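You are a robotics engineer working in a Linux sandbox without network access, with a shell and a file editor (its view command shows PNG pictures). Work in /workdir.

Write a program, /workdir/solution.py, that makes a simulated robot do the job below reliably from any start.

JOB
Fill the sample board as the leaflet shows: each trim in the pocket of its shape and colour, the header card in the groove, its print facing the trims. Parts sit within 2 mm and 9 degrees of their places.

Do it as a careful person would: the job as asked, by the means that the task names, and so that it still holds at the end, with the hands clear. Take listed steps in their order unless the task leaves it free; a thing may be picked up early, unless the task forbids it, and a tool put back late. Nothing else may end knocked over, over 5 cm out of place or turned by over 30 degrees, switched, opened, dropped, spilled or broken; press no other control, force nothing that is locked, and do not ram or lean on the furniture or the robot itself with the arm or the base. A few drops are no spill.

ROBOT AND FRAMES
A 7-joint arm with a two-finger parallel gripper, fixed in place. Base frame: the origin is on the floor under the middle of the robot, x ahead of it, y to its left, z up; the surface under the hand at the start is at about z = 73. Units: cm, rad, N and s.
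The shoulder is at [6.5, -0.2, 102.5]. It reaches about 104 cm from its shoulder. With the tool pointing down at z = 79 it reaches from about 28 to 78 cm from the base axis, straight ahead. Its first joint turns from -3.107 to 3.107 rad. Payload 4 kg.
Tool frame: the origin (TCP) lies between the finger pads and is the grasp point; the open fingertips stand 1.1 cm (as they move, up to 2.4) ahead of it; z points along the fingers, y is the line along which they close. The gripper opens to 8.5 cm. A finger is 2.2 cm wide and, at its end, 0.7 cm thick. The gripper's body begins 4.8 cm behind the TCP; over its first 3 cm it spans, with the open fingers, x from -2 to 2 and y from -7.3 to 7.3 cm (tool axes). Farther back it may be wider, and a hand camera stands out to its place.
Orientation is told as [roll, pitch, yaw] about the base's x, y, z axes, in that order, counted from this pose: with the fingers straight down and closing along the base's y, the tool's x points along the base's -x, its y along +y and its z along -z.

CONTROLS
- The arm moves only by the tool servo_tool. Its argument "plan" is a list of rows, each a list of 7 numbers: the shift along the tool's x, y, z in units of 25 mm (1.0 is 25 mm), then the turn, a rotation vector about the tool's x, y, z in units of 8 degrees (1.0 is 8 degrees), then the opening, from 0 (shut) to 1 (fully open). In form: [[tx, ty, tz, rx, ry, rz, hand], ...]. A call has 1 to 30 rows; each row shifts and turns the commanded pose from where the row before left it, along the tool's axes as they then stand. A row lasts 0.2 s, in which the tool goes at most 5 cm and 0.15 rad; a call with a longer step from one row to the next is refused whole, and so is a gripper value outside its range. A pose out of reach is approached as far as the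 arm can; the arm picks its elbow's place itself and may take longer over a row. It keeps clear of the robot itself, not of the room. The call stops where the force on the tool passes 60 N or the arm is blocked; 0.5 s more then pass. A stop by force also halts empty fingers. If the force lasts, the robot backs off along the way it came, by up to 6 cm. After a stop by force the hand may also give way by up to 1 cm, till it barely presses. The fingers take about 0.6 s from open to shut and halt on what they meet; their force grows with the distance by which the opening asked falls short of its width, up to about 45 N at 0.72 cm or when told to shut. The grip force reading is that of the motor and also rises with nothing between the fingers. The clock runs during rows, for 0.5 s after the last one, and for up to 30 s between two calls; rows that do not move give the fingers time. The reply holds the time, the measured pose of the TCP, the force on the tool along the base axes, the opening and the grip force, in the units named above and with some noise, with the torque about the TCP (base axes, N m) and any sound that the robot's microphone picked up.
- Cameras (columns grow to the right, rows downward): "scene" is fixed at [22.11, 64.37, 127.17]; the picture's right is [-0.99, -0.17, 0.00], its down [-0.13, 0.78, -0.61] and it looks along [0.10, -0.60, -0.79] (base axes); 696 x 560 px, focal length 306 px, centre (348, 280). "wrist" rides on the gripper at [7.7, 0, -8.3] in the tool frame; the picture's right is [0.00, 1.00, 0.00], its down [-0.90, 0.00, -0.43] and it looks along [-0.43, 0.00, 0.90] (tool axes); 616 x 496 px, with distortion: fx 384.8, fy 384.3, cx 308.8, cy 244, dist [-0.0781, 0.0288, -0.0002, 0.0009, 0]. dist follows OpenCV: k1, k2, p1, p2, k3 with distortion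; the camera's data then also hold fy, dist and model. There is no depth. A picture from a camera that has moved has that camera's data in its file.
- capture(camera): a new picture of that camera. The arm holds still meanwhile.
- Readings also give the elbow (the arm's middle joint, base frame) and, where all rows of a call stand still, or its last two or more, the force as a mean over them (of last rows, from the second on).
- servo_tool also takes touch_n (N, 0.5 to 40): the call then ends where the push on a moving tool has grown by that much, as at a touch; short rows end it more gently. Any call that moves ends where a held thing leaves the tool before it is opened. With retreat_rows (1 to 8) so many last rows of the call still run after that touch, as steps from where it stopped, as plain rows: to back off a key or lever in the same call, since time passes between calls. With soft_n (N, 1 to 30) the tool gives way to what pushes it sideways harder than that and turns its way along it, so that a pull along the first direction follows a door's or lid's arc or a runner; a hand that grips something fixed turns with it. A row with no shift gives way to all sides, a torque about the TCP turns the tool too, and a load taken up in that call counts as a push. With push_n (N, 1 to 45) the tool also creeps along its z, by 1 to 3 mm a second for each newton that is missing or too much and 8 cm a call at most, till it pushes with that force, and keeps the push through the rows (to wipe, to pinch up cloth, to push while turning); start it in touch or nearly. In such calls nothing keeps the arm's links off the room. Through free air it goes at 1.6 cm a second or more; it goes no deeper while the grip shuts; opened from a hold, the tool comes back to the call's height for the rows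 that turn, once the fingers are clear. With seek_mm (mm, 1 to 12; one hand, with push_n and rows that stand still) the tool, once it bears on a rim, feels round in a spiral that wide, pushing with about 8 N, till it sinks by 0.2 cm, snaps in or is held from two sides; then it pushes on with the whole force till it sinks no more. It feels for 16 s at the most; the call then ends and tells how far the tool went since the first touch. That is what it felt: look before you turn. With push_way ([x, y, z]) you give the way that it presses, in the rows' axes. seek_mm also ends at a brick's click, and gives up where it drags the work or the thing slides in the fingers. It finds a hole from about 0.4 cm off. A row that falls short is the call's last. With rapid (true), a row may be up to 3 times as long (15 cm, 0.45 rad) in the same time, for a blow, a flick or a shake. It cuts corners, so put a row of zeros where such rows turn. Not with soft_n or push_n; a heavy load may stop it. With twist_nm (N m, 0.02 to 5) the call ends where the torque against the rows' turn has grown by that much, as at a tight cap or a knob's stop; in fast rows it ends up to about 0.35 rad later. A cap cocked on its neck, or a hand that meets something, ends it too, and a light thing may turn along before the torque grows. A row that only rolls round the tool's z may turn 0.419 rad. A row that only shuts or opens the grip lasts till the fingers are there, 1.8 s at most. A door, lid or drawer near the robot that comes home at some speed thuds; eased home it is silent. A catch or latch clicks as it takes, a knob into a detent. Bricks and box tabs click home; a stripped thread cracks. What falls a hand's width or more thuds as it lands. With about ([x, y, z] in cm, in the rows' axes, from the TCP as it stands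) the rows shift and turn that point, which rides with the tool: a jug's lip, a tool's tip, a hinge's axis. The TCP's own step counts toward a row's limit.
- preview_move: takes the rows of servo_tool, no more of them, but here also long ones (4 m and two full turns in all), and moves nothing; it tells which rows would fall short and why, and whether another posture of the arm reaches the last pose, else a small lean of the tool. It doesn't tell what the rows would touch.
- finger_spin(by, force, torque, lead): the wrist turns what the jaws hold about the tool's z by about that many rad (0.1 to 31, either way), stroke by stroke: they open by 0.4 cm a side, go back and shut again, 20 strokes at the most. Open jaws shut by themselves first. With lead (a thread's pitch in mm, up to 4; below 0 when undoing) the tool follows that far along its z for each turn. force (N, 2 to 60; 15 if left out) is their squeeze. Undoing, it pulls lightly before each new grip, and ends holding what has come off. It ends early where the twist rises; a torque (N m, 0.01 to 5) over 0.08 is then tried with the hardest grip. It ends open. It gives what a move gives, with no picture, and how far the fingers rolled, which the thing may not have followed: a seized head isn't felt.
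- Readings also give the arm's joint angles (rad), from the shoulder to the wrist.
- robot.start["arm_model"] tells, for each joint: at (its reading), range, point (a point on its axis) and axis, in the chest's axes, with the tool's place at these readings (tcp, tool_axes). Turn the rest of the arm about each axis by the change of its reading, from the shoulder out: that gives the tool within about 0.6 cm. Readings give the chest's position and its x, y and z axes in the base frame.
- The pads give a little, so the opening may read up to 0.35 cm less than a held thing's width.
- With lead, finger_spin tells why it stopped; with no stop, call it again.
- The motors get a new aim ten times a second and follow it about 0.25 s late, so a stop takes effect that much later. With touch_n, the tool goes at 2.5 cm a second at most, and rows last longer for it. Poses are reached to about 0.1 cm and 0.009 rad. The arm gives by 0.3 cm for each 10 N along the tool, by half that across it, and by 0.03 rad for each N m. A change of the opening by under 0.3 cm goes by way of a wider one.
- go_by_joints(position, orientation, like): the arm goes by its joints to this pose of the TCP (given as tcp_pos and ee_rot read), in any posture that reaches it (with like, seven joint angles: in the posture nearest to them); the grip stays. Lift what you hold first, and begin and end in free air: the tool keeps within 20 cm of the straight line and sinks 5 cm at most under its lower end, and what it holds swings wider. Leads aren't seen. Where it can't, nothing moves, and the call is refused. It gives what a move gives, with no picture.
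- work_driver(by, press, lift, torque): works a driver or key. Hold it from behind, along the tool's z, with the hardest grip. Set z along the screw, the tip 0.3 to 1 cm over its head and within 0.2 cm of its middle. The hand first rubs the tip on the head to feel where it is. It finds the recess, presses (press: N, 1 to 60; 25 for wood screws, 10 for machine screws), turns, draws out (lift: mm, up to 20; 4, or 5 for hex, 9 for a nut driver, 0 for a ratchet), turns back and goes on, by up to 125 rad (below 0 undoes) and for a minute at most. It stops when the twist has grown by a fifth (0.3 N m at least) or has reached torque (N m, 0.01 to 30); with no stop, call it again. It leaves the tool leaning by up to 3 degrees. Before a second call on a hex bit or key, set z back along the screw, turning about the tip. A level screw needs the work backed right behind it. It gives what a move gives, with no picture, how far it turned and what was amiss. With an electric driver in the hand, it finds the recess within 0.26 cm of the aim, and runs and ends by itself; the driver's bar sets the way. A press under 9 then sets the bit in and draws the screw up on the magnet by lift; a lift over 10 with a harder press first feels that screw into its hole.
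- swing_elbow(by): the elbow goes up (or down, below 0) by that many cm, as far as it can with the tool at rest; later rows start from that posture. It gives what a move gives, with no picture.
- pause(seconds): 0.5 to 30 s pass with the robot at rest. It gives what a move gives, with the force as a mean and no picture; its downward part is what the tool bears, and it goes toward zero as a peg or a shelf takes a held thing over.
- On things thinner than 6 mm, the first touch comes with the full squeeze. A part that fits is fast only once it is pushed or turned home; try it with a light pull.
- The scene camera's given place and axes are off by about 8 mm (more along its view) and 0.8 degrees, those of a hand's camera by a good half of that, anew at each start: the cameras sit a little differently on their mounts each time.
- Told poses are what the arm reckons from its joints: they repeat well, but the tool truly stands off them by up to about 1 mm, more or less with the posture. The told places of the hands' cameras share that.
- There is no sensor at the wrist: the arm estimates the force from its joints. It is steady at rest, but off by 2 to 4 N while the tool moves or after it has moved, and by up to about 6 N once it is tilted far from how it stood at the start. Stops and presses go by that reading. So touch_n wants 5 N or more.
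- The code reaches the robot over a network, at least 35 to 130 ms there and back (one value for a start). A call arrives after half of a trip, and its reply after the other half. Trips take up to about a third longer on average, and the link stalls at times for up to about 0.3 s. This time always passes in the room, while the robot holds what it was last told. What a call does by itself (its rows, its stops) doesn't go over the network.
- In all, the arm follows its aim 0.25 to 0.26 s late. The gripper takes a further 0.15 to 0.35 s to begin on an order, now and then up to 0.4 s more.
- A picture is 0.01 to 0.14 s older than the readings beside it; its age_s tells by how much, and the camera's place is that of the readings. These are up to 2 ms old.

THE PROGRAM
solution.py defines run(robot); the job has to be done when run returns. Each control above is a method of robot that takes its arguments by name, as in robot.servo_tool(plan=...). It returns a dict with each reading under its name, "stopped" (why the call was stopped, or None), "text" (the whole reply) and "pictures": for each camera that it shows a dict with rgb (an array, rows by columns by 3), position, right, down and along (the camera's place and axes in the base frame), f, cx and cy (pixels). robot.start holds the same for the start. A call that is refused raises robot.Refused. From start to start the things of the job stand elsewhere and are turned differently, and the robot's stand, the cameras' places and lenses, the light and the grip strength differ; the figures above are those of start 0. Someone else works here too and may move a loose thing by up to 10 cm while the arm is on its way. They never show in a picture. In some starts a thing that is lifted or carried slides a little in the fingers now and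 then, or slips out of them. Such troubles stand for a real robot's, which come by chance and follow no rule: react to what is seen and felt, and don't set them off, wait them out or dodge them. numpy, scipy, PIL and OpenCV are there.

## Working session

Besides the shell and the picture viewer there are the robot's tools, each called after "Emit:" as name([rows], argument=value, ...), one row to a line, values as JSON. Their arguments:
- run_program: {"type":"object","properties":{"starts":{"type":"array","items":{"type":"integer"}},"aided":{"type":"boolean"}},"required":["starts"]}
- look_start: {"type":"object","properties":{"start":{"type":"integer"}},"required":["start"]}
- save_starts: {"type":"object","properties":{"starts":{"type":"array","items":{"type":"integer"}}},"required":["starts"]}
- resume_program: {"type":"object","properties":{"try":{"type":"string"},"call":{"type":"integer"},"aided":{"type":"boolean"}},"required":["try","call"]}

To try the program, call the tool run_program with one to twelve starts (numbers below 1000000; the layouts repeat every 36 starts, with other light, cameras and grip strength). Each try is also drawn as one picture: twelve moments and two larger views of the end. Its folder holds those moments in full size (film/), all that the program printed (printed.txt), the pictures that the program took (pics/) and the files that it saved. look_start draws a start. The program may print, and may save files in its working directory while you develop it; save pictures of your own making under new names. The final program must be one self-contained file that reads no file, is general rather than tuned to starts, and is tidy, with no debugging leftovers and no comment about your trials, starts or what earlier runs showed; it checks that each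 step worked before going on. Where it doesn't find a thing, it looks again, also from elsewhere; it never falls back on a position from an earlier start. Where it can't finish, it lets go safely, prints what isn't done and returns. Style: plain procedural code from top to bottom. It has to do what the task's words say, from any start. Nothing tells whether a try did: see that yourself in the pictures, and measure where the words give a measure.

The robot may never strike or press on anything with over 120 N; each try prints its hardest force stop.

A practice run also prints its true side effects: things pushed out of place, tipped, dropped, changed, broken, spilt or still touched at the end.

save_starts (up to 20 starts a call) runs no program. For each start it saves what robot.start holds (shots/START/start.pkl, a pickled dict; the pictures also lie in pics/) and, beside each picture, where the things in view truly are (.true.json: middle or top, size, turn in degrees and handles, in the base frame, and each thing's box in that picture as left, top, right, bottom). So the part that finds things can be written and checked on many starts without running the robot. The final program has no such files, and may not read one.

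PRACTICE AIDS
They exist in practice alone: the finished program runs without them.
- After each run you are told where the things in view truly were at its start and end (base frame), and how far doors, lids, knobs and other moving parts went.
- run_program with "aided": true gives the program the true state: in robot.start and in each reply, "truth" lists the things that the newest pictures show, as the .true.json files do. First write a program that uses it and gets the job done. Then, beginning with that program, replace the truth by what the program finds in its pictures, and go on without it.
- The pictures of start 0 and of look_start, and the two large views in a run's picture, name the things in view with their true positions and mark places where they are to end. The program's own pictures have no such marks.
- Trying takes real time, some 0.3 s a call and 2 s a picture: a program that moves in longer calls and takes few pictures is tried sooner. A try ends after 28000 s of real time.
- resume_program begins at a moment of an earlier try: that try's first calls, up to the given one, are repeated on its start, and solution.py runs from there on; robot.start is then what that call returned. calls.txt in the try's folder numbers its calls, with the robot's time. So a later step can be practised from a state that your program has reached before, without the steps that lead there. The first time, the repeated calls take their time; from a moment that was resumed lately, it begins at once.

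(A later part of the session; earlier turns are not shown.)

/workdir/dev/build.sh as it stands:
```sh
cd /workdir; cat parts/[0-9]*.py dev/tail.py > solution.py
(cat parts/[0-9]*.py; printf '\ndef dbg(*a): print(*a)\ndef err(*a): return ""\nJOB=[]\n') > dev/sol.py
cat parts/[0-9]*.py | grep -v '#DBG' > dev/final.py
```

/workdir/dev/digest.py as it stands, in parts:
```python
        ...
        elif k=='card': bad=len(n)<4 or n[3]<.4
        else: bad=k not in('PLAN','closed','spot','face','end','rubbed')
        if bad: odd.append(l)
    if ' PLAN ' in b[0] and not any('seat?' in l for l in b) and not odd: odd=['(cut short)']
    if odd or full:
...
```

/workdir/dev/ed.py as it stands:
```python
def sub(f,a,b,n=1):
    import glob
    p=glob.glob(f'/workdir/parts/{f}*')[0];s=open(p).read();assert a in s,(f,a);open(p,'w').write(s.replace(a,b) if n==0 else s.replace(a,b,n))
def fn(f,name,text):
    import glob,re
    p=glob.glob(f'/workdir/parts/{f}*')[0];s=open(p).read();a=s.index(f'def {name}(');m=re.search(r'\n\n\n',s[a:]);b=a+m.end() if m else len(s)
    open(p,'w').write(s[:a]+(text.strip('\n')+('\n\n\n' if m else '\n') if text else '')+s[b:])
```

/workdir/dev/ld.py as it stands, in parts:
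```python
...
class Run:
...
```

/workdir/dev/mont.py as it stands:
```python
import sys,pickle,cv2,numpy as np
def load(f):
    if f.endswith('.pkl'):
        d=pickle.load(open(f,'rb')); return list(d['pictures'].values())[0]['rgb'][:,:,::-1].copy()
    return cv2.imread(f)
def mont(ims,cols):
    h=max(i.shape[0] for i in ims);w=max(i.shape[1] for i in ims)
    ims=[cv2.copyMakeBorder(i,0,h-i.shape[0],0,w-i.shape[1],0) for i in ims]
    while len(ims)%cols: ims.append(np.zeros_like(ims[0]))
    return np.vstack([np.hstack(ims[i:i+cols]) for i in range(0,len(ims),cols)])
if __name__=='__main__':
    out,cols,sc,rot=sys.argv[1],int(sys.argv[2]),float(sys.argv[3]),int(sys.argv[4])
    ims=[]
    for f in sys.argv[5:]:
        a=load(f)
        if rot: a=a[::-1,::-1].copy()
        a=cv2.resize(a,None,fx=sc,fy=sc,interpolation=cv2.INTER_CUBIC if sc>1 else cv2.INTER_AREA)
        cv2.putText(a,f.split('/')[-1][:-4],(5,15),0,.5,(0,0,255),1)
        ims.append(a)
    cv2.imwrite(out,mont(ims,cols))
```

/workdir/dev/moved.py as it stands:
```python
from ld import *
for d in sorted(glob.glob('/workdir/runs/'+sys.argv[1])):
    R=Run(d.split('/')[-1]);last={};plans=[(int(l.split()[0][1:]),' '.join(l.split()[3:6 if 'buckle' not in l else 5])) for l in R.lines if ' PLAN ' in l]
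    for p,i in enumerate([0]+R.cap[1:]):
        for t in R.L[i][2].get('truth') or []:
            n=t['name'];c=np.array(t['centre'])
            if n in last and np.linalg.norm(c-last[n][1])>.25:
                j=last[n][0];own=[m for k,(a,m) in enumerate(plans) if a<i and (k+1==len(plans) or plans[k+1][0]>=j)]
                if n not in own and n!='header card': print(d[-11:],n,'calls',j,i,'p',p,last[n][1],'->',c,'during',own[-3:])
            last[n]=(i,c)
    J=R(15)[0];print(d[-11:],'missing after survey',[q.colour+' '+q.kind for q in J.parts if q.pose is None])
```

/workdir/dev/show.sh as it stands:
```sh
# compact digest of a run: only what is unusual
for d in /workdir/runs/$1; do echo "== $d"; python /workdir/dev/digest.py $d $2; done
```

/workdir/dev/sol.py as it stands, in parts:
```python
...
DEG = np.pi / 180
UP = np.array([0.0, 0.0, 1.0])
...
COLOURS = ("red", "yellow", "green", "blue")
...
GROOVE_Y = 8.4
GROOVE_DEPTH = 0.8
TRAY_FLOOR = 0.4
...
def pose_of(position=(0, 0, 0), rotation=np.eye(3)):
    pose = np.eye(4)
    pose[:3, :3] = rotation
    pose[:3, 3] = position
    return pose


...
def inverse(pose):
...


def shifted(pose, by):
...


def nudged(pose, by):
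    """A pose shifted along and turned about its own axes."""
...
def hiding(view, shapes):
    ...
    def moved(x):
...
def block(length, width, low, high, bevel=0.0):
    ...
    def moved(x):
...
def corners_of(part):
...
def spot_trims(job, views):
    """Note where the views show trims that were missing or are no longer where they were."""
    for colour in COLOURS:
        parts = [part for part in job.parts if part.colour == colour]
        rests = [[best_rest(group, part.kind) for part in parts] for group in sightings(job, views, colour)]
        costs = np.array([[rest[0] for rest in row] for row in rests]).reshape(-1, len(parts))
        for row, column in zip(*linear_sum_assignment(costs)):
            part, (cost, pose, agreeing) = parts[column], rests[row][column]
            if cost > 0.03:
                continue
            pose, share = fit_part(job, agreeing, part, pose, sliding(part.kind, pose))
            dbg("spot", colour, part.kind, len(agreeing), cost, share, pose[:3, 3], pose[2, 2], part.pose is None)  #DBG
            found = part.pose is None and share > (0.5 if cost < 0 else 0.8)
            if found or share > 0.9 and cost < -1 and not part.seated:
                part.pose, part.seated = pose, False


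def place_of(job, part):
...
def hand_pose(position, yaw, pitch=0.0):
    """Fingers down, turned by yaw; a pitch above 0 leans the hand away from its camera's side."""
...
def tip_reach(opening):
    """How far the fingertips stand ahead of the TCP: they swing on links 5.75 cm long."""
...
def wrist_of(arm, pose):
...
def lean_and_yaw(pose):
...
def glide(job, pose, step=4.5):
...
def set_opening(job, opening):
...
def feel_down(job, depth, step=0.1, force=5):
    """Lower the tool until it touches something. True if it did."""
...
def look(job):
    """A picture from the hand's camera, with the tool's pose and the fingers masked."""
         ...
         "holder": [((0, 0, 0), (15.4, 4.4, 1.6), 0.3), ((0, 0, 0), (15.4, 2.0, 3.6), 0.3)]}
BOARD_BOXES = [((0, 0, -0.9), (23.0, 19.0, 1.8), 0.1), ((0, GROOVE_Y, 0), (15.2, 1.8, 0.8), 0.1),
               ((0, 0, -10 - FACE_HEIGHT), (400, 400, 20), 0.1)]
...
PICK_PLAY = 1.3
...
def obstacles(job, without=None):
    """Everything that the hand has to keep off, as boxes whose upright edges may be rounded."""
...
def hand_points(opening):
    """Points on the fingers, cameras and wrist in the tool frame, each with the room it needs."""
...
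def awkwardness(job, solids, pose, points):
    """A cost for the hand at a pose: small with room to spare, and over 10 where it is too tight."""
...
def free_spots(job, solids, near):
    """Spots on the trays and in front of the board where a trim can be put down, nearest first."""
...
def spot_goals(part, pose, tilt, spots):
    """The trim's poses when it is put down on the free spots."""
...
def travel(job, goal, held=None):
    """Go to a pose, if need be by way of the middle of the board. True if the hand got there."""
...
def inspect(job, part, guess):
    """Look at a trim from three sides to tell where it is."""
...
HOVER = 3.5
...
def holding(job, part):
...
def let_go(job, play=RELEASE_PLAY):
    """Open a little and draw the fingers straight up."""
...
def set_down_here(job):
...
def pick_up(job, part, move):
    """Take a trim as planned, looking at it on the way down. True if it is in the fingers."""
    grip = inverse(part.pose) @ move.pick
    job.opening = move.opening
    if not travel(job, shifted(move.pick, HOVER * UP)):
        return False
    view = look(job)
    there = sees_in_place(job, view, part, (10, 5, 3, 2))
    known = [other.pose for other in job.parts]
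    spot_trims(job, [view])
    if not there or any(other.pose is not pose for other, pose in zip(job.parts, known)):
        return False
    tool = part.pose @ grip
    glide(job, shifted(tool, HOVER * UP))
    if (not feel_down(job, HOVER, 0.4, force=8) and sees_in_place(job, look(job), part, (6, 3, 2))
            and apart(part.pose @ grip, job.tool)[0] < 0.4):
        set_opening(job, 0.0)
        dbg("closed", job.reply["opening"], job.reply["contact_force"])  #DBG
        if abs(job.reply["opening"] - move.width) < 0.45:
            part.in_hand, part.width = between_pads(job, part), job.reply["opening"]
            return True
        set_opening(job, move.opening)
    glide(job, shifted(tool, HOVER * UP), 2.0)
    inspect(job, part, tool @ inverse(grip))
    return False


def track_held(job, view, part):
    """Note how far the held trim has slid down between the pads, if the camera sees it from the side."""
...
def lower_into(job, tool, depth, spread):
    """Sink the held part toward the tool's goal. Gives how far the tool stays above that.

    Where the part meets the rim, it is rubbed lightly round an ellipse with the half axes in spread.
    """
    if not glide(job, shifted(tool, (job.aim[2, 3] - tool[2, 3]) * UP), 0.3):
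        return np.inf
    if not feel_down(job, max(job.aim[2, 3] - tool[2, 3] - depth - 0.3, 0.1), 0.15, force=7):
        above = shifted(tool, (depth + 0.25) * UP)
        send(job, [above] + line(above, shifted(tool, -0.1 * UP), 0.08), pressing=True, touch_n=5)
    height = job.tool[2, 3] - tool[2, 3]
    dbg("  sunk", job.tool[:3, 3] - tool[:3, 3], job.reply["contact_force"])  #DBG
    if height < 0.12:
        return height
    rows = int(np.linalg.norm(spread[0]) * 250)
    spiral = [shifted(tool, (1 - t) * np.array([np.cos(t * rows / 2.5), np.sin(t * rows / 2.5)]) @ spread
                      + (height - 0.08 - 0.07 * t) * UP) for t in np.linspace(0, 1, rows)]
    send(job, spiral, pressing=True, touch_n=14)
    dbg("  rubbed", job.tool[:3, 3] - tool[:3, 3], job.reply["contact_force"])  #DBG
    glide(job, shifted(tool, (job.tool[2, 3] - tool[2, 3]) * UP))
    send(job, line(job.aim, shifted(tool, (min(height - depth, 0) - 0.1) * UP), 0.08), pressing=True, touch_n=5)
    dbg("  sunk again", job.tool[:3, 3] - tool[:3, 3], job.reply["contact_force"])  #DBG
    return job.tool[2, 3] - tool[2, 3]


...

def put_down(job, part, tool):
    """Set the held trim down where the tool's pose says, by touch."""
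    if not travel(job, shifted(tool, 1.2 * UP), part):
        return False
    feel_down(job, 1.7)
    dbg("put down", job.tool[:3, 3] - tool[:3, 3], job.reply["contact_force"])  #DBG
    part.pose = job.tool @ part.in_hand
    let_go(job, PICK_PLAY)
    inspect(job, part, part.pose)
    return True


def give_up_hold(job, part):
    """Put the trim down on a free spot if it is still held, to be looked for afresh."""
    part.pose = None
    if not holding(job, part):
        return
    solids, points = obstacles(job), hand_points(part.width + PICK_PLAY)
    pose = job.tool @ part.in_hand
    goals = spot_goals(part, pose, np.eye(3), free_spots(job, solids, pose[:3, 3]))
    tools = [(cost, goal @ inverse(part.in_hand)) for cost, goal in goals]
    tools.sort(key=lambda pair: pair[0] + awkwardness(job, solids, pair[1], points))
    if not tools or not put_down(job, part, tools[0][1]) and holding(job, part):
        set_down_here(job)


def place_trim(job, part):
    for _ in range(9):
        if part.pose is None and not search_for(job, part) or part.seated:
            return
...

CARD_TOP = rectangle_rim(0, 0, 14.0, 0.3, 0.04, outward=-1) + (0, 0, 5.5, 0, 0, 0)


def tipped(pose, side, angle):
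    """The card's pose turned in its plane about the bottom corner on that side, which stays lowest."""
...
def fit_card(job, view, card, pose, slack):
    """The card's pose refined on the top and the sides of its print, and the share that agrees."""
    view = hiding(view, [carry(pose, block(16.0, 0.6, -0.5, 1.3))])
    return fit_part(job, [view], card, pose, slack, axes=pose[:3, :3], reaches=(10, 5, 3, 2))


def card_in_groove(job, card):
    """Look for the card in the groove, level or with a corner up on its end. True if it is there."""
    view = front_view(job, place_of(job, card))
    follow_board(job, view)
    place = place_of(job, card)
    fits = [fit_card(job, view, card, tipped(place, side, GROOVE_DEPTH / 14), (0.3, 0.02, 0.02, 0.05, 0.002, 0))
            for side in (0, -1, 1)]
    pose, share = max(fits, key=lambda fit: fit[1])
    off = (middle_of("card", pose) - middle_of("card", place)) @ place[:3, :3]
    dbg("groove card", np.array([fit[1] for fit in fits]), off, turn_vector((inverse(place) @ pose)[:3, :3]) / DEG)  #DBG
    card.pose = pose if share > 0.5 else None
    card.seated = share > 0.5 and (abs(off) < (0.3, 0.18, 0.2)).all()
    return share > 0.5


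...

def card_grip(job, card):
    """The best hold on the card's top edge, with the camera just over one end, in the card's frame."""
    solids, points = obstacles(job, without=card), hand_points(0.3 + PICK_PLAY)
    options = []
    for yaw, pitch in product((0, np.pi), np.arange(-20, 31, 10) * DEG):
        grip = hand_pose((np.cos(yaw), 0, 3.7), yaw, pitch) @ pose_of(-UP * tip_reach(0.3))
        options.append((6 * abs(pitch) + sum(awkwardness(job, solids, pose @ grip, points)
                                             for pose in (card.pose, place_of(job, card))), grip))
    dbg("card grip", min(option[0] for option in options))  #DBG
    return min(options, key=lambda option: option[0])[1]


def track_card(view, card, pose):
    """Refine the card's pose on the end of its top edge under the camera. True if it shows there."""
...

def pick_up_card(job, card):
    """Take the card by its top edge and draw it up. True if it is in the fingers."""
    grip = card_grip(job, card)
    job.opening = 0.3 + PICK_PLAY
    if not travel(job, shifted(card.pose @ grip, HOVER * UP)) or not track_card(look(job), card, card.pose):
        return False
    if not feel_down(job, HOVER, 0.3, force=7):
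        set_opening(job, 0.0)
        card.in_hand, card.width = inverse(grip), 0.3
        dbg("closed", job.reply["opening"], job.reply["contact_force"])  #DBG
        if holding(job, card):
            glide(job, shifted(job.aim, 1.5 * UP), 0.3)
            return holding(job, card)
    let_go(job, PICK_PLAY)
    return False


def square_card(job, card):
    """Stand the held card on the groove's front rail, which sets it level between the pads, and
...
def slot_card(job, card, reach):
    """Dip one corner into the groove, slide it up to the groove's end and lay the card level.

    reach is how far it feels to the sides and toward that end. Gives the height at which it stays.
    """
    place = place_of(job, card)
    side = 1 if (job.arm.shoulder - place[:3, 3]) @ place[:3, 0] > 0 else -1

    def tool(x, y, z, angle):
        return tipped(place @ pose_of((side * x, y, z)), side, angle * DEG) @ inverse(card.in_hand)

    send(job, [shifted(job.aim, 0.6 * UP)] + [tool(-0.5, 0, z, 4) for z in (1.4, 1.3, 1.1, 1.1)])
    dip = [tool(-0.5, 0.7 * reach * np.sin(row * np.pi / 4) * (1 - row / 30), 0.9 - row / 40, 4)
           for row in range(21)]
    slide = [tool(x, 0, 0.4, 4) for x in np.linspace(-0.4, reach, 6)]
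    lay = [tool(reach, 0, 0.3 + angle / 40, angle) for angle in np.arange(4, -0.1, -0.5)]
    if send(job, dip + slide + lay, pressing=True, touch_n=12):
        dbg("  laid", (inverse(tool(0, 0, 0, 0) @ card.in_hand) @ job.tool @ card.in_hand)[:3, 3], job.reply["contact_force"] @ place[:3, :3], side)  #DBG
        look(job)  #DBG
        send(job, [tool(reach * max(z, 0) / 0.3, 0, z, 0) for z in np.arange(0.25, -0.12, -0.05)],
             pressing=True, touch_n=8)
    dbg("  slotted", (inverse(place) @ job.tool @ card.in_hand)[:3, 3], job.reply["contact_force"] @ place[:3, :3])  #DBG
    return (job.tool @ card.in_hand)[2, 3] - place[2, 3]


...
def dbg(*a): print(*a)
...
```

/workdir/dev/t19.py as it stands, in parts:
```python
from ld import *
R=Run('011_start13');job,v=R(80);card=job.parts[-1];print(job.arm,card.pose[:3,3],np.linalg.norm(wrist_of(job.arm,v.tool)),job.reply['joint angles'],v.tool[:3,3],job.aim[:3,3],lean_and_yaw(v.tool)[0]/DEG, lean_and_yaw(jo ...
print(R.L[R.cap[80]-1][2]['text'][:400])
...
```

```bash
cd /workdir/dev && cat > /tmp/e5.py <<'E'
import sys; sys.path.insert(0,'/workdir/dev')
from ed import *
sub('00','GROOVE_DEPTH = 0.8','GROOVE_DEPTH = 1.0\nGROOVE_END_HEIGHT = 0.8')
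sub('60','((0, GROOVE_Y, 0), (15.2, 1.8, 0.8), 0.1)','((0, GROOVE_Y, 0), (15.2, 1.8, 1.2), 0.1)')
sub('85','''    fits = [fit_card(job, view, card, tipped(place, side, GROOVE_DEPTH / 14), (0.3, 0.02, 0.02, 0.05, 0.002, 0))
            for side in (0, -1, 1)]
''','''    guesses = [tipped(place, side, GROOVE_END_HEIGHT / 14) for side in (0, -1, 1)]
    fits = [fit_card(job, view, card, guess, (0.3, 0.02, 0.02, 0.05, 0.002, 0)) for guess in guesses]
''')
sub('85','block(16.0, 0.6, -0.5, 1.3)','block(16.0, 0.6, -0.5, 1.2)')
fn('85','card_grip','''
def card_grip(job, card):
    """The best hold on the card's top edge, with the camera just over one end: the tool's pose and
    the card's pose in the hand. At the limit of the arm's reach, hand and card lean a little."""
    solids, points = obstacles(job, without=card), hand_points(CARD_OPENING)
    options = []
    for yaw, pitch, lean in product((0, np.pi), np.arange(-20, 31, 10) * DEG, np.arange(-6, 7, 2) * DEG):
        grip = hand_pose((np.cos(yaw), 0, 3.7), yaw, pitch) @ pose_of(-UP * tip_reach(0.3))
        tools = nudged(card.pose, (0, 0, 0, lean, 0, 0)) @ grip, place_of(job, card) @ grip
        cost = 6 * abs(pitch) + 20 * abs(lean) + sum(awkwardness(job, solids, tool, points) for tool in tools)
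        options.append((cost, tools[0], inverse(grip)))
    return min(options, key=lambda option: option[0])
''')
fn('85','pick_up_card','''
def pick_up_card(job, card):
    """Take the card by its top edge and draw it up. True if it is in the fingers."""
    cost, tool, in_hand = card_grip(job, card)
    dbg("grip", cost, lean_and_yaw(tool)[0] / DEG)  #DBG
    job.opening = CARD_OPENING
    if not (cost < np.inf and travel(job, shifted(tool, HOVER * UP)) and track_card(look(job), card, card.pose)):
        return False
    if not feel_down(job, HOVER, 0.3, force=7):
        set_opening(job, 0.0)
        card.in_hand, card.width = in_hand, 0.3
        dbg("closed", job.reply["opening"], job.reply["contact_force"])  #DBG
        if holding(job, card):
            glide(job, shifted(job.aim, 1.5 * UP), 0.3)
            return holding(job, card)
    let_go(job, PICK_PLAY)
    return False
''')
sub('85','''The best hold on the card's top edge, with the camera just over one end: the tool's pose and
    the card's pose in the hand. At the limit of the arm's reach, hand and card lean a little."""''','''The best hold on the card's top edge, with the camera just over one end: its cost, the tool's
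    pose and the card's pose in the hand. At the limit of the arm's reach, hand and card lean a little."""''')
sub('85','''+ (0, 0, 5.5, 0, 0, 0)
''','''+ (0, 0, 5.5, 0, 0, 0)
CARD_OPENING = 2.2
''')
sub('85','''for z in (1.4, 1.3, 1.1, 1.1)])
    dip = [tool(-0.5, 0.7 * reach * np.sin(row * np.pi / 4) * (1 - row / 30), 0.9 - row / 40, 4)
           for row in range(21)]''','''for z in (1.6, 1.5, 1.3, 1.3)])
    dip = [tool(-0.5, 0.7 * reach * np.sin(row * np.pi / 4) * (1 - row / 36), z, 4)
           for row, z in enumerate(np.linspace(1.1, 0.4, 25))]''')
sub('40','''    """Note where the views show trims that were missing or are no longer where they were."""
    for colour in COLOURS:''','''    """Note where the views show trims that were missing or have been moved. True if there are any."""
    news = False
    for colour in COLOURS:''')
sub('40','''                part.pose, part.seated = pose, False
''','''                part.pose, part.seated, news = pose, False, True
    return news
''')
sub('80','''    known = [other.pose for other in job.parts]
    spot_trims(job, [view])
    if not there or any(other.pose is not pose for other, pose in zip(job.parts, known)):
''','''    if spot_trims(job, [view]) or not there:
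''')
fn('80','put_down','''
def put_down(job, part, tool):
    """Set the held trim down by touch where the tool's pose says. True if that spot was still free."""
    if not travel(job, shifted(tool, HOVER * UP), part) or not holding(job, part):
        return False
    view = look(job)
    track_held(job, view, part)
    if spot_trims(job, [hiding(view, [corners_of(part)])]):
        return False
    touched = feel_down(job, HOVER - 1.2, 0.3, force=7) or feel_down(job, 1.7)
    dbg("put down", touched, job.tool[:3, 3] - tool[:3, 3], job.reply["contact_force"])  #DBG
    part.pose = job.tool @ part.in_hand
    let_go(job, PICK_PLAY)
    inspect(job, part, part.pose)
    return True
''')
sub('80','''    touched = feel_down(job, HOVER - 1.2, 0.3, force=7) or feel_down(job, 1.7)
    dbg("put down", touched, job''','''    if not feel_down(job, HOVER - 1.2, 0.3, force=7):
        feel_down(job, 1.7)
    dbg("put down", job''')
fn('80','give_up_hold','''
def give_up_hold(job, part):
    """Put the trim down on a free spot if it is still held; if it isn't, it has to be looked for."""
    for _ in range(3):
        part.pose = None
        if not holding(job, part):
            return
        solids, points = obstacles(job), hand_points(part.width + PICK_PLAY)
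        pose = job.tool @ part.in_hand
        goals = spot_goals(part, pose, np.eye(3), free_spots(job, solids, pose[:3, 3]))
        tools = [(cost, goal @ inverse(part.in_hand)) for cost, goal in goals]
        tools.sort(key=lambda pair: pair[0] + awkwardness(job, solids, pair[1], points))
        if tools and put_down(job, part, tools[0][1]):
            return
    part.pose = None
    set_down_here(job)
''')
sub('80','''    if not glide(job, shifted(tool, (job.aim[2, 3] - tool[2, 3]) * UP), 0.3):''','''    if not glide(job, shifted(tool, (job.aim[2, 3] - tool[2, 3]) * UP), 0.3):''')
E
python /tmp/e5.py; sh build.sh; sed -i "s/if n not in own and n!='header card'/if n not in own and n!='header card' and 'tray' not in n/" moved.py
python - <<'E'
from ld import *
R=Run('011_start13');job,v=R(80);c,t,h=card_grip(job,job.parts[-1]);print(c,lean_and_yaw(t)[0]/DEG,np.linalg.norm(wrist_of(job.arm,t)))
s=open('digest.py').read()
s=s.replace("        else: bad=k not in('PLAN',","        elif k=='holder': bad=n[0]<.75\n        elif k=='grip': bad=n[0]>1 if n else True\n        elif k=='on': bad=abs(n[0])>.12\n        elif k=='slotted': bad=abs(n[2])>.12\n        elif k=='put': bad=abs(n[2])>.3\n        elif k=='inspect': bad=max(n[:3])<.8\n        else: bad=k not in('laid','PLAN',")
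s=s.replace("and not odd: odd=['(cut short)']","and not odd and not any('put down' in l for l in b): odd=['(cut short)']")
open('digest.py','w').write(s)
E
```

```text
1.593273664867705 [ 3.   -2.67  0.  ] 69.83712392913907
```

Emit:
run_program(starts=[13,0,1,2,4,5], aided=true)

```text
start 13: the program ran to its end; ended at 500 s after 283 calls; force stops 0; side effects: none; picture: runs/012_start13/film.png
truly, at the start (base frame, cm): red buckle middle [80.1, 34.1, 73.6], turned 153.0 degrees; yellow buckle middle [41.8, 77.9, 73.6], turned 50.0 degrees; green buckle middle [30.0, 35.8, 73.6], turned -9.0 degrees; blue buckle middle [69.1, 34.4, 74.0], turned 73.0 degrees; red bell end middle [38.4, 21.6, 74.0], turned -161.0 degrees; yellow bell end middle [13.8, 48.2, 74.0], turned -53.0 degrees; green bell end middle [24.3, 59.2, 74.0], turned -28.0 degrees; blue bell end middle [58.1, 55.8, 74.0], turned -133.0 degrees; red twin lock middle [26.8, 52.7, 74.7], turned -167.0 degrees; yellow twin lock middle [35.9, 53.3, 74.7], turned -83.0 degrees; green twin lock middle [36.8, 68.9, 74.3], turned -179.0 degrees; blue twin lock middle [61.7, 14.3, 74.3], turned 75.0 degrees; red drum lock middle [71.7, 29.5, 74.8], turned -19.0 degrees; yellow drum lock middle [48.3, 19.2, 74.4], turned 144.0 degrees; green drum lock middle [58.5, 19.7, 74.8], turned -32.0 degrees; blue drum lock middle [66.3, 21.1, 74.4], turned 135.0 degrees
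truly, at the end (base frame, cm): red buckle middle [36.8, 42.6, 75.0], turned 135.0 degrees; yellow buckle middle [40.7, 38.9, 75.0], turned 135.0 degrees; green buckle middle [44.4, 35.0, 75.0], turned -45.0 degrees; blue buckle middle [48.3, 31.2, 75.0], turned 135.0 degrees; red bell end middle [39.6, 45.5, 75.4], turned -161.0 degrees; yellow bell end middle [43.5, 41.7, 75.4], turned -53.0 degrees; green bell end middle [47.4, 37.9, 75.4], turned -88.0 degrees; blue bell end middle [51.1, 34.0, 75.4], turned -133.0 degrees; red twin lock middle [42.2, 47.9, 75.7], turned 135.0 degrees; yellow twin lock middle [46.0, 44.1, 75.7], turned -45.0 degrees; green twin lock middle [49.8, 40.3, 75.7], turned 135.0 degrees; blue twin lock middle [53.6, 36.6, 75.7], turned -45.0 degrees; red drum lock middle [44.7, 50.5, 75.8], turned 42.0 degrees; yellow drum lock middle [48.5, 46.5, 75.8], turned 144.0 degrees; green drum lock middle [52.3, 42.8, 75.8], turned -32.0 degrees; blue drum lock middle [56.1, 38.9, 75.8], turned 60.0 degrees
real 267 cpu 17

start 0: the program ran to its end; ended at 576 s after 316 calls; force stops 0; side effects: none; picture: runs/012_start0/film.png
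truly, at the start (base frame, cm): red buckle middle [65.8, 18.9, 74.0], turned -118.0 degrees; yellow buckle middle [19.6, 49.5, 73.6], turned -70.0 degrees; green buckle middle [33.0, 39.1, 74.0], turned 113.0 degrees; blue buckle middle [76.6, 15.6, 73.6], turned -123.0 degrees; red bell end middle [52.9, 5.8, 74.0], turned 34.0 degrees; yellow bell end middle [31.4, 25.3, 74.0], turned 74.0 degrees; green bell end middle [32.7, 21.0, 74.0], turned -78.0 degrees; blue bell end middle [75.7, 29.4, 74.0], turned 139.0 degrees; red twin lock middle [56.5, 50.9, 74.3], turned -49.0 degrees; yellow twin lock middle [48.7, 61.9, 74.3], turned 170.0 degrees; green twin lock middle [52.9, 53.5, 74.3], turned -161.0 degrees; blue twin lock middle [68.1, 6.3, 74.3], turned -157.0 degrees; red drum lock middle [71.0, 25.0, 74.8], turned 157.0 degrees; yellow drum lock middle [17.5, 36.2, 74.4], turned 51.0 degrees; green drum lock middle [43.7, 10.5, 74.4], turned -3.0 degrees; blue drum lock middle [55.4, 3.1, 74.4], turned 18.0 degrees
truly, at the end (base frame, cm): red buckle middle [40.4, 32.1, 75.0], turned -45.0 degrees; yellow buckle middle [44.2, 28.3, 75.0], turned -44.0 degrees; green buckle middle [48.0, 24.4, 75.0], turned 135.0 degrees; blue buckle middle [51.8, 20.6, 75.0], turned -45.0 degrees; red bell end middle [43.2, 34.9, 75.4], turned 34.0 degrees; yellow bell end middle [47.1, 31.1, 75.4], turned 74.0 degrees; green bell end middle [50.8, 27.2, 75.4], turned -79.0 degrees; blue bell end middle [54.7, 23.4, 75.4], turned 139.0 degrees; red twin lock middle [45.6, 37.3, 75.7], turned -45.0 degrees; yellow twin lock middle [49.5, 33.5, 75.7], turned 135.0 degrees; green twin lock middle [53.4, 29.7, 75.7], turned 135.0 degrees; blue twin lock middle [57.2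, 25.9, 75.7], turned 135.0 degrees; red drum lock middle [48.1, 39.8, 75.8], turned 157.0 degrees; yellow drum lock middle [52.0, 36.0, 75.8], turned 51.0 degrees; green drum lock middle [55.8, 32.2, 75.8], turned -3.0 degrees; blue drum lock middle [59.6, 28.4, 75.8], turned 63.0 degrees
real 288 cpu 22

start 1: the program ran to its end; ended at 518 s after 300 calls; force stops 0; side effects: none; picture: runs/012_start1/film.png
truly, at the start (base frame, cm): red buckle middle [68.8, 16.9, 74.0], turned -125.0 degrees; yellow buckle middle [50.4, 65.9, 73.6], turned -110.0 degrees; green buckle middle [33.2, 29.7, 73.6], turned 143.0 degrees; blue buckle middle [84.0, 15.2, 73.6], turned -99.0 degrees; red bell end middle [57.0, 2.7, 74.0], turned -112.0 degrees; yellow bell end middle [62.2, 44.1, 74.0], turned 51.0 degrees; green bell end middle [47.1, 14.9, 74.0], turned 101.0 degrees; blue bell end middle [79.0, 26.7, 74.0], turned 24.0 degrees; red twin lock middle [37.6, 17.6, 74.3], turned 79.0 degrees; yellow twin lock middle [21.6, 37.6, 74.3], turned -118.0 degrees; blue twin lock middle [66.9, -6.7, 74.3], turned -111.0 degrees; red drum lock middle [74.6, 14.5, 74.8], turned 19.0 degrees; yellow drum lock middle [41.2, 41.2, 74.8], turned 81.0 degrees; green drum lock middle [65.0, 11.3, 74.8], turned -110.0 degrees; blue drum lock middle [76.2, 8.5, 74.4], turned 101.0 degrees; header card middle [67.9, 34.4, 76.5], turned -41.0 degrees
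truly, at the end (base frame, cm): red buckle middle [43.9, 28.5, 75.0], turned -45.0 degrees; yellow buckle middle [47.7, 24.7, 75.0], turned 135.0 degrees; green buckle middle [51.5, 20.9, 75.0], turned 135.0 degrees; blue buckle middle [55.4, 17.2, 75.0], turned -45.0 degrees; red bell end middle [46.7, 31.4, 75.4], turned -112.0 degrees; yellow bell end middle [50.6, 27.6, 75.4], turned 36.0 degrees; green bell end middle [54.3, 23.8, 75.4], turned 101.0 degrees; blue bell end middle [58.2, 19.9, 75.4], turned 38.0 degrees; red twin lock middle [49.1, 33.8, 75.7], turned 135.0 degrees; yellow twin lock middle [53.0, 30.0, 75.7], turned -45.0 degrees; green twin lock middle [56.8, 26.3, 75.7], turned 135.0 degrees; blue twin lock middle [60.7, 22.4, 75.7], turned -45.0 degrees; red drum lock middle [51.6, 36.4, 75.8], turned 34.0 degrees; yellow drum lock middle [55.5, 32.6, 75.8], turned 81.0 degrees; green drum lock middle [59.3, 28.7, 75.8], turned -110.0 degrees; blue drum lock middle [63.1, 24.9, 75.8], turned -169.0 degrees
real 281 cpu 20

start 2: the program ran to its end; ended at 531 s after 300 calls; force stops 0; side effects: none; picture: runs/012_start2/film.png
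truly, at the start (base frame, cm): red buckle middle [77.6, 31.8, 73.6], turned 72.0 degrees; yellow buckle middle [46.7, 58.8, 73.6], turned 36.0 degrees; green buckle middle [9.6, 49.2, 73.6], turned -86.0 degrees; blue buckle middle [72.7, 24.3, 73.6], turned 44.0 degrees; red bell end middle [61.8, 40.2, 74.0], turned -171.0 degrees; yellow bell end middle [26.1, 37.1, 74.0], turned 178.0 degrees; green bell end middle [22.9, 55.6, 74.4], turned 144.0 degrees; blue bell end middle [65.9, 38.7, 74.0], turned 57.0 degrees; red twin lock middle [26.9, 48.6, 74.7], turned -106.0 degrees; yellow twin lock middle [22.8, 31.9, 74.3], turned -115.0 degrees; green twin lock middle [33.3, 24.3, 74.3], turned 26.0 degrees; blue twin lock middle [67.2, 19.4, 74.3], turned -80.0 degrees; red drum lock middle [28.1, 30.5, 74.4], turned 155.0 degrees; yellow drum lock middle [20.8, 41.9, 74.4], turned -151.0 degrees; green drum lock middle [47.0, 14.7, 74.4], turned 58.0 degrees; blue drum lock middle [54.4, 53.8, 74.4], turned 144.0 degrees
truly, at the end (base frame, cm): red buckle middle [33.3, 39.2, 75.0], turned -45.0 degrees; yellow buckle middle [37.2, 35.3, 75.0], turned -45.0 degrees; green buckle middle [41.0, 31.5, 75.0], turned -45.0 degrees; blue buckle middle [44.7, 27.7, 75.0], turned -45.0 degrees; red bell end middle [36.1, 42.0, 75.4], turned -125.0 degrees; yellow bell end middle [39.9, 38.2, 75.4], turned 178.0 degrees; green bell end middle [43.8, 34.3, 75.4], turned 69.0 degrees; blue bell end middle [47.6, 30.4, 75.4], turned 57.0 degrees; red twin lock middle [38.7, 44.4, 75.7], turned -45.0 degrees; yellow twin lock middle [42.5, 40.6, 75.7], turned -45.0 degrees; green twin lock middle [46.2, 36.8, 75.7], turned -45.0 degrees; blue twin lock middle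 [50.1, 33.0, 75.7], turned -45.0 degrees; red drum lock middle [41.1, 46.9, 75.8], turned 156.0 degrees; yellow drum lock middle [45.0, 43.1, 75.8], turned -150.0 degrees; green drum lock middle [48.7, 39.2, 75.8], turned 59.0 degrees; blue drum lock middle [52.5, 35.5, 75.8], turned 144.0 degrees
real 272 cpu 20

start 4: the program ran to its end; ended at 775 s after 413 calls; force stops 0; side effects: none; picture: runs/012_start4/film.png
truly, at the start (base frame, cm): red buckle middle [38.8, 21.3, 73.6], turned -30.0 degrees; yellow buckle middle [45.3, 60.5, 73.6], turned 104.0 degrees; green buckle middle [27.4, 55.2, 74.0], turned 6.0 degrees; blue buckle middle [67.2, 28.5, 74.0], turned 49.0 degrees; red bell end middle [54.6, 7.4, 74.0], turned -18.0 degrees; yellow bell end middle [22.0, 32.7, 74.0], turned 12.0 degrees; red twin lock middle [16.8, 57.3, 74.3], turned -148.0 degrees; yellow twin lock middle [30.4, 68.9, 74.3], turned 142.0 degrees; green twin lock middle [14.2, 42.7, 74.3], turned -55.0 degrees; blue twin lock middle [44.1, 11.8, 74.3], turned 62.0 degrees; red drum lock middle [23.5, 37.8, 74.4], turned -138.0 degrees; yellow drum lock middle [27.5, 26.9, 74.4], turned -47.0 degrees; green drum lock middle [79.6, 30.0, 74.4], turned -69.0 degrees; blue drum lock middle [63.7, 42.0, 74.4], turned 96.0 degrees; header card middle [54.1, 48.5, 76.5], turned -41.0 degrees; black trim tray middle [59.3, 24.2, 73.5], turned -45.0 degrees
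truly, at the end (base frame, cm): red buckle middle [33.3, 39.1, 75.0], turned -45.0 degrees; yellow buckle middle [37.1, 35.3, 75.0], turned 135.0 degrees; green buckle middle [40.9, 31.4, 75.0], turned -45.0 degrees; blue buckle middle [44.7, 27.7, 75.0], turned -46.0 degrees; red bell end middle [36.2, 42.0, 75.4], turned -18.0 degrees; yellow bell end middle [40.0, 38.2, 75.4], turned 12.0 degrees; green bell end middle [43.8, 34.4, 75.4], turned 21.0 degrees; blue bell end middle [47.6, 30.5, 75.4], turned 138.0 degrees; red twin lock middle [38.6, 44.4, 75.7], turned 135.0 degrees; yellow twin lock middle [42.4, 40.6, 75.7], turned 135.0 degrees; green twin lock middle [46.3, 36.8, 75.7], turned -45.0 degrees; blue twin lock middle [50.1, 33.0, 75.7], turned 135.0 degrees; red drum lock middle [41.1, 46.9, 75.8], turned -139.0 degrees; yellow drum lock middle [44.9, 43.1, 75.8], turned -54.0 degrees; green drum lock middle [48.8, 39.3, 75.8], turned -102.0 degrees; blue drum lock middle [52.5, 35.5, 75.8], turned 126.0 degrees
real 419 cpu 27

start 5: the program ran to its end; ended at 547 s after 304 calls; force stops 0; side effects: none; picture: runs/012_start5/film.png
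truly, at the start (base frame, cm): red buckle middle [60.0, 4.8, 73.6], turned 128.0 degrees; yellow buckle middle [40.8, 27.8, 73.6], turned 162.0 degrees; green buckle middle [44.3, 70.9, 73.6], turned 69.0 degrees; blue buckle middle [69.7, 20.7, 74.0], turned 49.0 degrees; yellow bell end middle [44.2, 57.9, 74.4], turned -14.0 degrees; green bell end middle [38.1, 23.2, 74.0], turned 45.0 degrees; blue bell end middle [54.8, 12.0, 74.0], turned -179.0 degrees; red twin lock middle [26.3, 37.1, 74.3], turned -94.0 degrees; yellow twin lock middle [26.8, 53.9, 74.3], turned -67.0 degrees; green twin lock middle [43.3, 52.9, 74.7], turned 10.0 degrees; blue twin lock middle [46.3, 21.8, 74.3], turned 61.0 degrees; red drum lock middle [64.9, 12.5, 74.8], turned 162.0 degrees; yellow drum lock middle [24.5, 45.2, 74.4], turned 3.0 degrees; green drum lock middle [47.7, 16.1, 74.4], turned -7.0 degrees; blue drum lock middle [80.8, 29.5, 74.4], turned 107.0 degrees; header card middle [66.3, 41.9, 76.5], turned -44.0 degrees
truly, at the end (base frame, cm): red buckle middle [43.9, 35.6, 75.0], turned 135.0 degrees; yellow buckle middle [47.7, 31.7, 75.0], turned 135.0 degrees; green buckle middle [51.5, 28.0, 75.0], turned -45.0 degrees; blue buckle middle [55.4, 24.1, 75.0], turned -45.0 degrees; red bell end middle [46.7, 38.4, 75.4], turned 96.0 degrees; yellow bell end middle [50.6, 34.7, 75.4], turned -103.0 degrees; green bell end middle [54.4, 30.7, 75.4], turned 45.0 degrees; blue bell end middle [58.2, 27.0, 75.4], turned -179.0 degrees; red twin lock middle [49.2, 40.9, 75.7], turned -45.0 degrees; yellow twin lock middle [53.0, 37.1, 75.7], turned 135.0 degrees; green twin lock middle [56.9, 33.3, 75.7], turned -46.0 degrees; blue twin lock middle [60.6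, 29.4, 75.7], turned 134.0 degrees; red drum lock middle [51.7, 43.4, 75.8], turned 162.0 degrees; yellow drum lock middle [55.6, 39.6, 75.8], turned 3.0 degrees; green drum lock middle [59.3, 35.8, 75.8], turned -7.0 degrees; blue drum lock middle [63.2, 31.9, 75.8], turned 92.0 degrees
real 292 cpu 20
```

```bash
cd /workdir/dev && sh show.sh '012_start*' 2>&1 | cut -c1-125; python moved.py '012_*'
```

```text
== /workdir/runs/012_start0
c60 p22 PLAN green drum lock 112.900 [9.472 -18.855 -1.81] 1.000 (True 1.072 1.800 0.000)
    c68 p25 held 0.523 -0.095 0.832 err [0.02 0.01 -0.06] tilt 0
c88 p30 PLAN red twin lock 158.700 [-10.066 18.722 -1.79] 1.000 (False 8.249 1.300 10.000)
    c96 p33 held 0.900 -0.544 0.898 err [0.29 0.27 -0.08] tilt 2
c106 p36 PLAN red twin lock 196.200 [-20.678 9.656 -1.391] 1.000 (True 1.138 2.600 0.000)
    c114 p39 held 0.896 0.165 0.835 err [0.06 0.06 0.14] tilt 0
c294 p91 holder card 0.870 [0.033 0.103 -0.03] 
    c311 p95 board None
    c311 p95 groove card [0.75 0.427 0.42] [-0.031 0.006 -0.007] [-0.066 0.05 -0.]
clean blocks 16 last c316 p97 board ([ 0.059 -0.03   0.017] -
== /workdir/runs/012_start1
c116 p38 PLAN green twin lock 198.300 [-32.947 -5.81 -1.809] 1.000 (True 3.606 1.300 -10.000)
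    c124 p41 held 0.795 -0.096 0.753 err [0.12 -0.09 -0.07] tilt 0
c242 p74 PLAN blue buckle 396.600 [29.597 13.081 -1.763] 1.000 (False 7.638 4.400 20.000)
    c250 p77 held 0.332 0.553 0.954 err [0.02 -0.29 -0.09] tilt 3
c276 p85 holder card 0.942 [0.076 0.097 -0.006] err [0.05 0.06 -0.02] tilt 0
    c295 p89 board ([-0.01 0.015 0.314] 0.127)
    c295 p89 groove card [0.895 0.545 0.566] [0.102 -0.137 -0.026] [3.051 0.075 0.]
    c297 p90 board ([0.011 -0.003 -0.307] -0.007)
clean blocks 16 last c300 p91 board ([-0.064  0.005 -0.001] 0
== /workdir/runs/012_start13
c258 p79 holder card 0.971 [0.021 0.087 -0.004] 
    c258 p79 grip 1.594 [2.961 -2.706 0.]
    c277 p83 groove card [0.971 0.399 0.423] [-0.009 -0.011 -0.006] [0.237 0.102 0.]
clean blocks 17 last c283 p85 board ([-0.027 -0.016 -0.02 ] 0
== /workdir/runs/012_start2
c200 p62 PLAN red buckle 327.400 [28.464 20.079 -1.804] 1.000 (True 3.323 4.400 -20.000)
    c208 p65 held 0.936 0.184 0.645 err [-0. -0.1 0.2] tilt 2
c277 p85 holder card 0.964 [0.025 0.099 -0.003] 
    c294 p89 groove card [0.944 0.363 0.493] [-0.033 -0.018 -0.005] [0.39 -0.08 0.]
clean blocks 17 last c300 p91 board ([0.02  0.069 0.046] 0.07
== /workdir/runs/012_start4
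c46 p18 PLAN yellow drum lock 86.100 [-3.538 -18.665 -1.793] 1.000 (True 1.057 1.800 0.000)
    c53 p20 STOP stopped in row 12: the held thing left the tool; the command 0.040 0.003 [-0.4, -0.2, 0.3] 0.000 [0.513, 1.0
c79 p30 PLAN yellow drum lock 152.000 [-20.048 -2.647 -0.495] 0.007 (False 6.176 1.800 -30.000)
    c89 p33 held 1.000 0.106 0.927 err [0.03 -0.07 -0.07] tilt 0
c113 p40 PLAN green drum lock 221.900 [30.983 20.359 -1.786] 1.000 (True 1.894 1.800 20.000)
    c124 p43 sunk [-0.024 -0.006 0.256] [0.4, 0.0, 1.5]
    c127 p43 sunk again [-0.014 -0.046 0.256] [0.3, -0.5, 1.0]
    c128 p44 low err [-0.09 -0.05 0.24] tilt 0
    c133 p45 sunk [0.022 -0.013 0.511] [1.4, 0.3, 2.3]
    c137 p45 sunk again [-0.058 0.017 0.521] [1.0, 0.4, 1.4]
    c138 p46 low err [-0.15 0.02 0.49] tilt 0
    c142 p47 put down [-0.033 -0.023 0.53] [-0.5, -0.7, 1.5]
c150 p50 PLAN green drum lock 295.900 [20.948 4.166 -1.419] 1.000 (True 1.064 1.800 0.000)
    c158 p53 held 0.410 -0.008 0.831 err [-0.17 0.03 -0.03] tilt 0
c178 p58 PLAN red twin lock 339.900 [-32.59 -4.846 -1.835] 1.000 (False 12.923 2.600 20.000)
    c186 p61 held 0.225 -0.220 0.961 err [-0.08 -0.01 -0.01] tilt 0
c210 p68 PLAN yellow twin lock 399.800 [-31.235 13.065 -1.822] 1.000 (False 12.703 2.600 10.000)
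    c218 p71 held 0.380 0.011 0.917 err [-0.07 -0.04 -0.03] tilt 0
c242 p78 PLAN green twin lock 459.700 [-24.152 -17.01 -1.822] 1.000 (True 0.991 2.600 0.000)
    c253 p81 sunk [0.006 0.02 0.29] [0.8, -0.2, 1.2]
    c256 p81 sunk again [0.026 -0.01 -0.02] [0.2, -1.4, 3.0]
c329 p102 PLAN red buckle 603.700 [8.35 -14.701 -1.834] 1.000 (True 1.037 4.400 0.000)
    c337 p105 held 0.955 0.378 0.834 err [-0.07 -0.08 0.39] tilt 0
c388 p119 holder card 0.799 [-0.029 0.064 -0.004] err [-0.19 -0.03 -0.01] tilt 0
    c407 p123 groove card [0.886 0.39 0.493] [-0.045 -0.024 -0.009] [0.585 0.202 0.]
clean blocks 15 last c413 p125 board ([-0.006 -0.053 -0.05 ] 
== /workdir/runs/012_start5
c74 p26 PLAN blue drum lock 131.600 [22.276 15.788 -1.777] 1.000 (True 3.114 1.800 25.000)
    c85 p29 sunk [0.053 0.014 0.258] [0.9, -0.3, -0.9]
    c88 p29 sunk again [0.003 -0.006 -0.092] [0.2, -0.3, 0.7]
c280 p85 holder card 0.956 [0.056 0.012 -0.017] err [-0.08 -0.05 0.17] tilt 0
    c280 p85 grip 2.253 [4.354 -4.129 0.]
    c299 p89 groove card [0.788 0.423 0.248] [0.103 -0.04 -0.003] [0.899 0.017 0.]
clean blocks 17 last c304 p91 board ([0.001 0.084 0.024] 0.13
/012_start0 missing after survey []
/012_start1 folded teal t-shirt calls 34 37 p 16 [86.7 -3.5 76.1] -> [86.3 -3.4 74. ] during ['red drum lock']
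/012_start1 folded teal t-shirt calls 37 37 p 16 [86.3 -3.4 74. ] -> [86.7 -3.5 76.1] during ['red drum lock']
/012_start1 folded teal t-shirt calls 37 62 p 23 [86.7 -3.5 76.1] -> [86.3 -3.4 74. ] during ['red drum lock', 'yellow drum lock', 'green drum lock']
/012_start1 folded teal t-shirt calls 65 76 p 27 [86.3 -3.4 74. ] -> [86.7 -3.5 76.1] during ['green drum lock', 'blue drum lock']
/012_start1 folded teal t-shirt calls 76 76 p 27 [86.7 -3.5 76.1] -> [86.3 -3.4 74. ] during ['blue drum lock']
/012_start1 folded teal t-shirt calls 79 79 p 28 [86.3 -3.4 74. ] -> [86.7 -3.5 76.1] during ['blue drum lock']
/012_start1 folded teal t-shirt calls 79 132 p 43 [86.7 -3.5 76.1] -> [86.3 -3.4 74. ] during ['yellow twin lock', 'green twin lock', 'blue twin lock']
/012_start1 folded teal t-shirt calls 132 132 p 43 [86.3 -3.4 74. ] -> [86.7 -3.5 76.1] during ['blue twin lock']
/012_start1 folded teal t-shirt calls 132 135 p 44 [86.7 -3.5 76.1] -> [86.3 -3.4 74. ] during ['blue twin lock']
/012_start1 folded teal t-shirt calls 135 135 p 44 [86.3 -3.4 74. ] -> [86.7 -3.5 76.1] during ['blue twin lock']
/012_start1 folded teal t-shirt calls 135 146 p 47 [86.7 -3.5 76.1] -> [86.3 -3.4 74. ] during ['blue twin lock', 'red bell end']
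/012_start1 folded teal t-shirt calls 146 146 p 47 [86.3 -3.4 74. ] -> [86.7 -3.5 76.1] during ['red bell end']
/012_start1 folded teal t-shirt calls 146 149 p 48 [86.7 -3.5 76.1] -> [86.3 -3.4 74. ] during ['red bell end']
/012_start1 folded teal t-shirt calls 149 149 p 48 [86.3 -3.4 74. ] -> [86.7 -3.5 76.1] during ['red bell end']
/012_start1 folded teal t-shirt calls 149 205 p 64 [86.7 -3.5 76.1] -> [86.3 -3.4 74. ] during ['green bell end', 'blue bell end', 'red buckle']
/012_start1 folded teal t-shirt calls 205 244 p 75 [86.3 -3.4 74. ] -> [86.7 -3.5 76.1] during ['yellow buckle', 'green buckle', 'blue buckle']
/012_start1 folded teal t-shirt calls 244 244 p 75 [86.7 -3.5 76.1] -> [86.3 -3.4 74. ] during ['blue buckle']
/012_start1 folded teal t-shirt calls 244 247 p 76 [86.3 -3.4 74. ] -> [86.7 -3.5 76.1] during ['blue buckle']
/012_start1 folded teal t-shirt calls 247 247 p 76 [86.7 -3.5 76.1] -> [86.3 -3.4 74. ] during ['blue buckle']
/012_start1 folded teal t-shirt calls 247 250 p 77 [86.3 -3.4 74. ] -> [86.7 -3.5 76.1] during ['blue buckle']
/012_start1 folded teal t-shirt calls 258 258 p 79 [86.7 -3.5 76.1] -> [86.3 -3.4 74. ] during ['blue buckle']
/012_start1 folded teal t-shirt calls 258 262 p 81 [86.3 -3.4 74. ] -> [86.7 -3.5 76.1] during ['blue buckle', 'blue buckle']
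/012_start1 folded teal t-shirt calls 262 265 p 82 [86.7 -3.5 76.1] -> [86.3 -3.4 74. ] during ['blue buckle']
/012_start1 missing after survey []
012_start13 missing after survey []
/012_start2 missing after survey []
/012_start4 missing after survey []
/012_start5 missing after survey []
```

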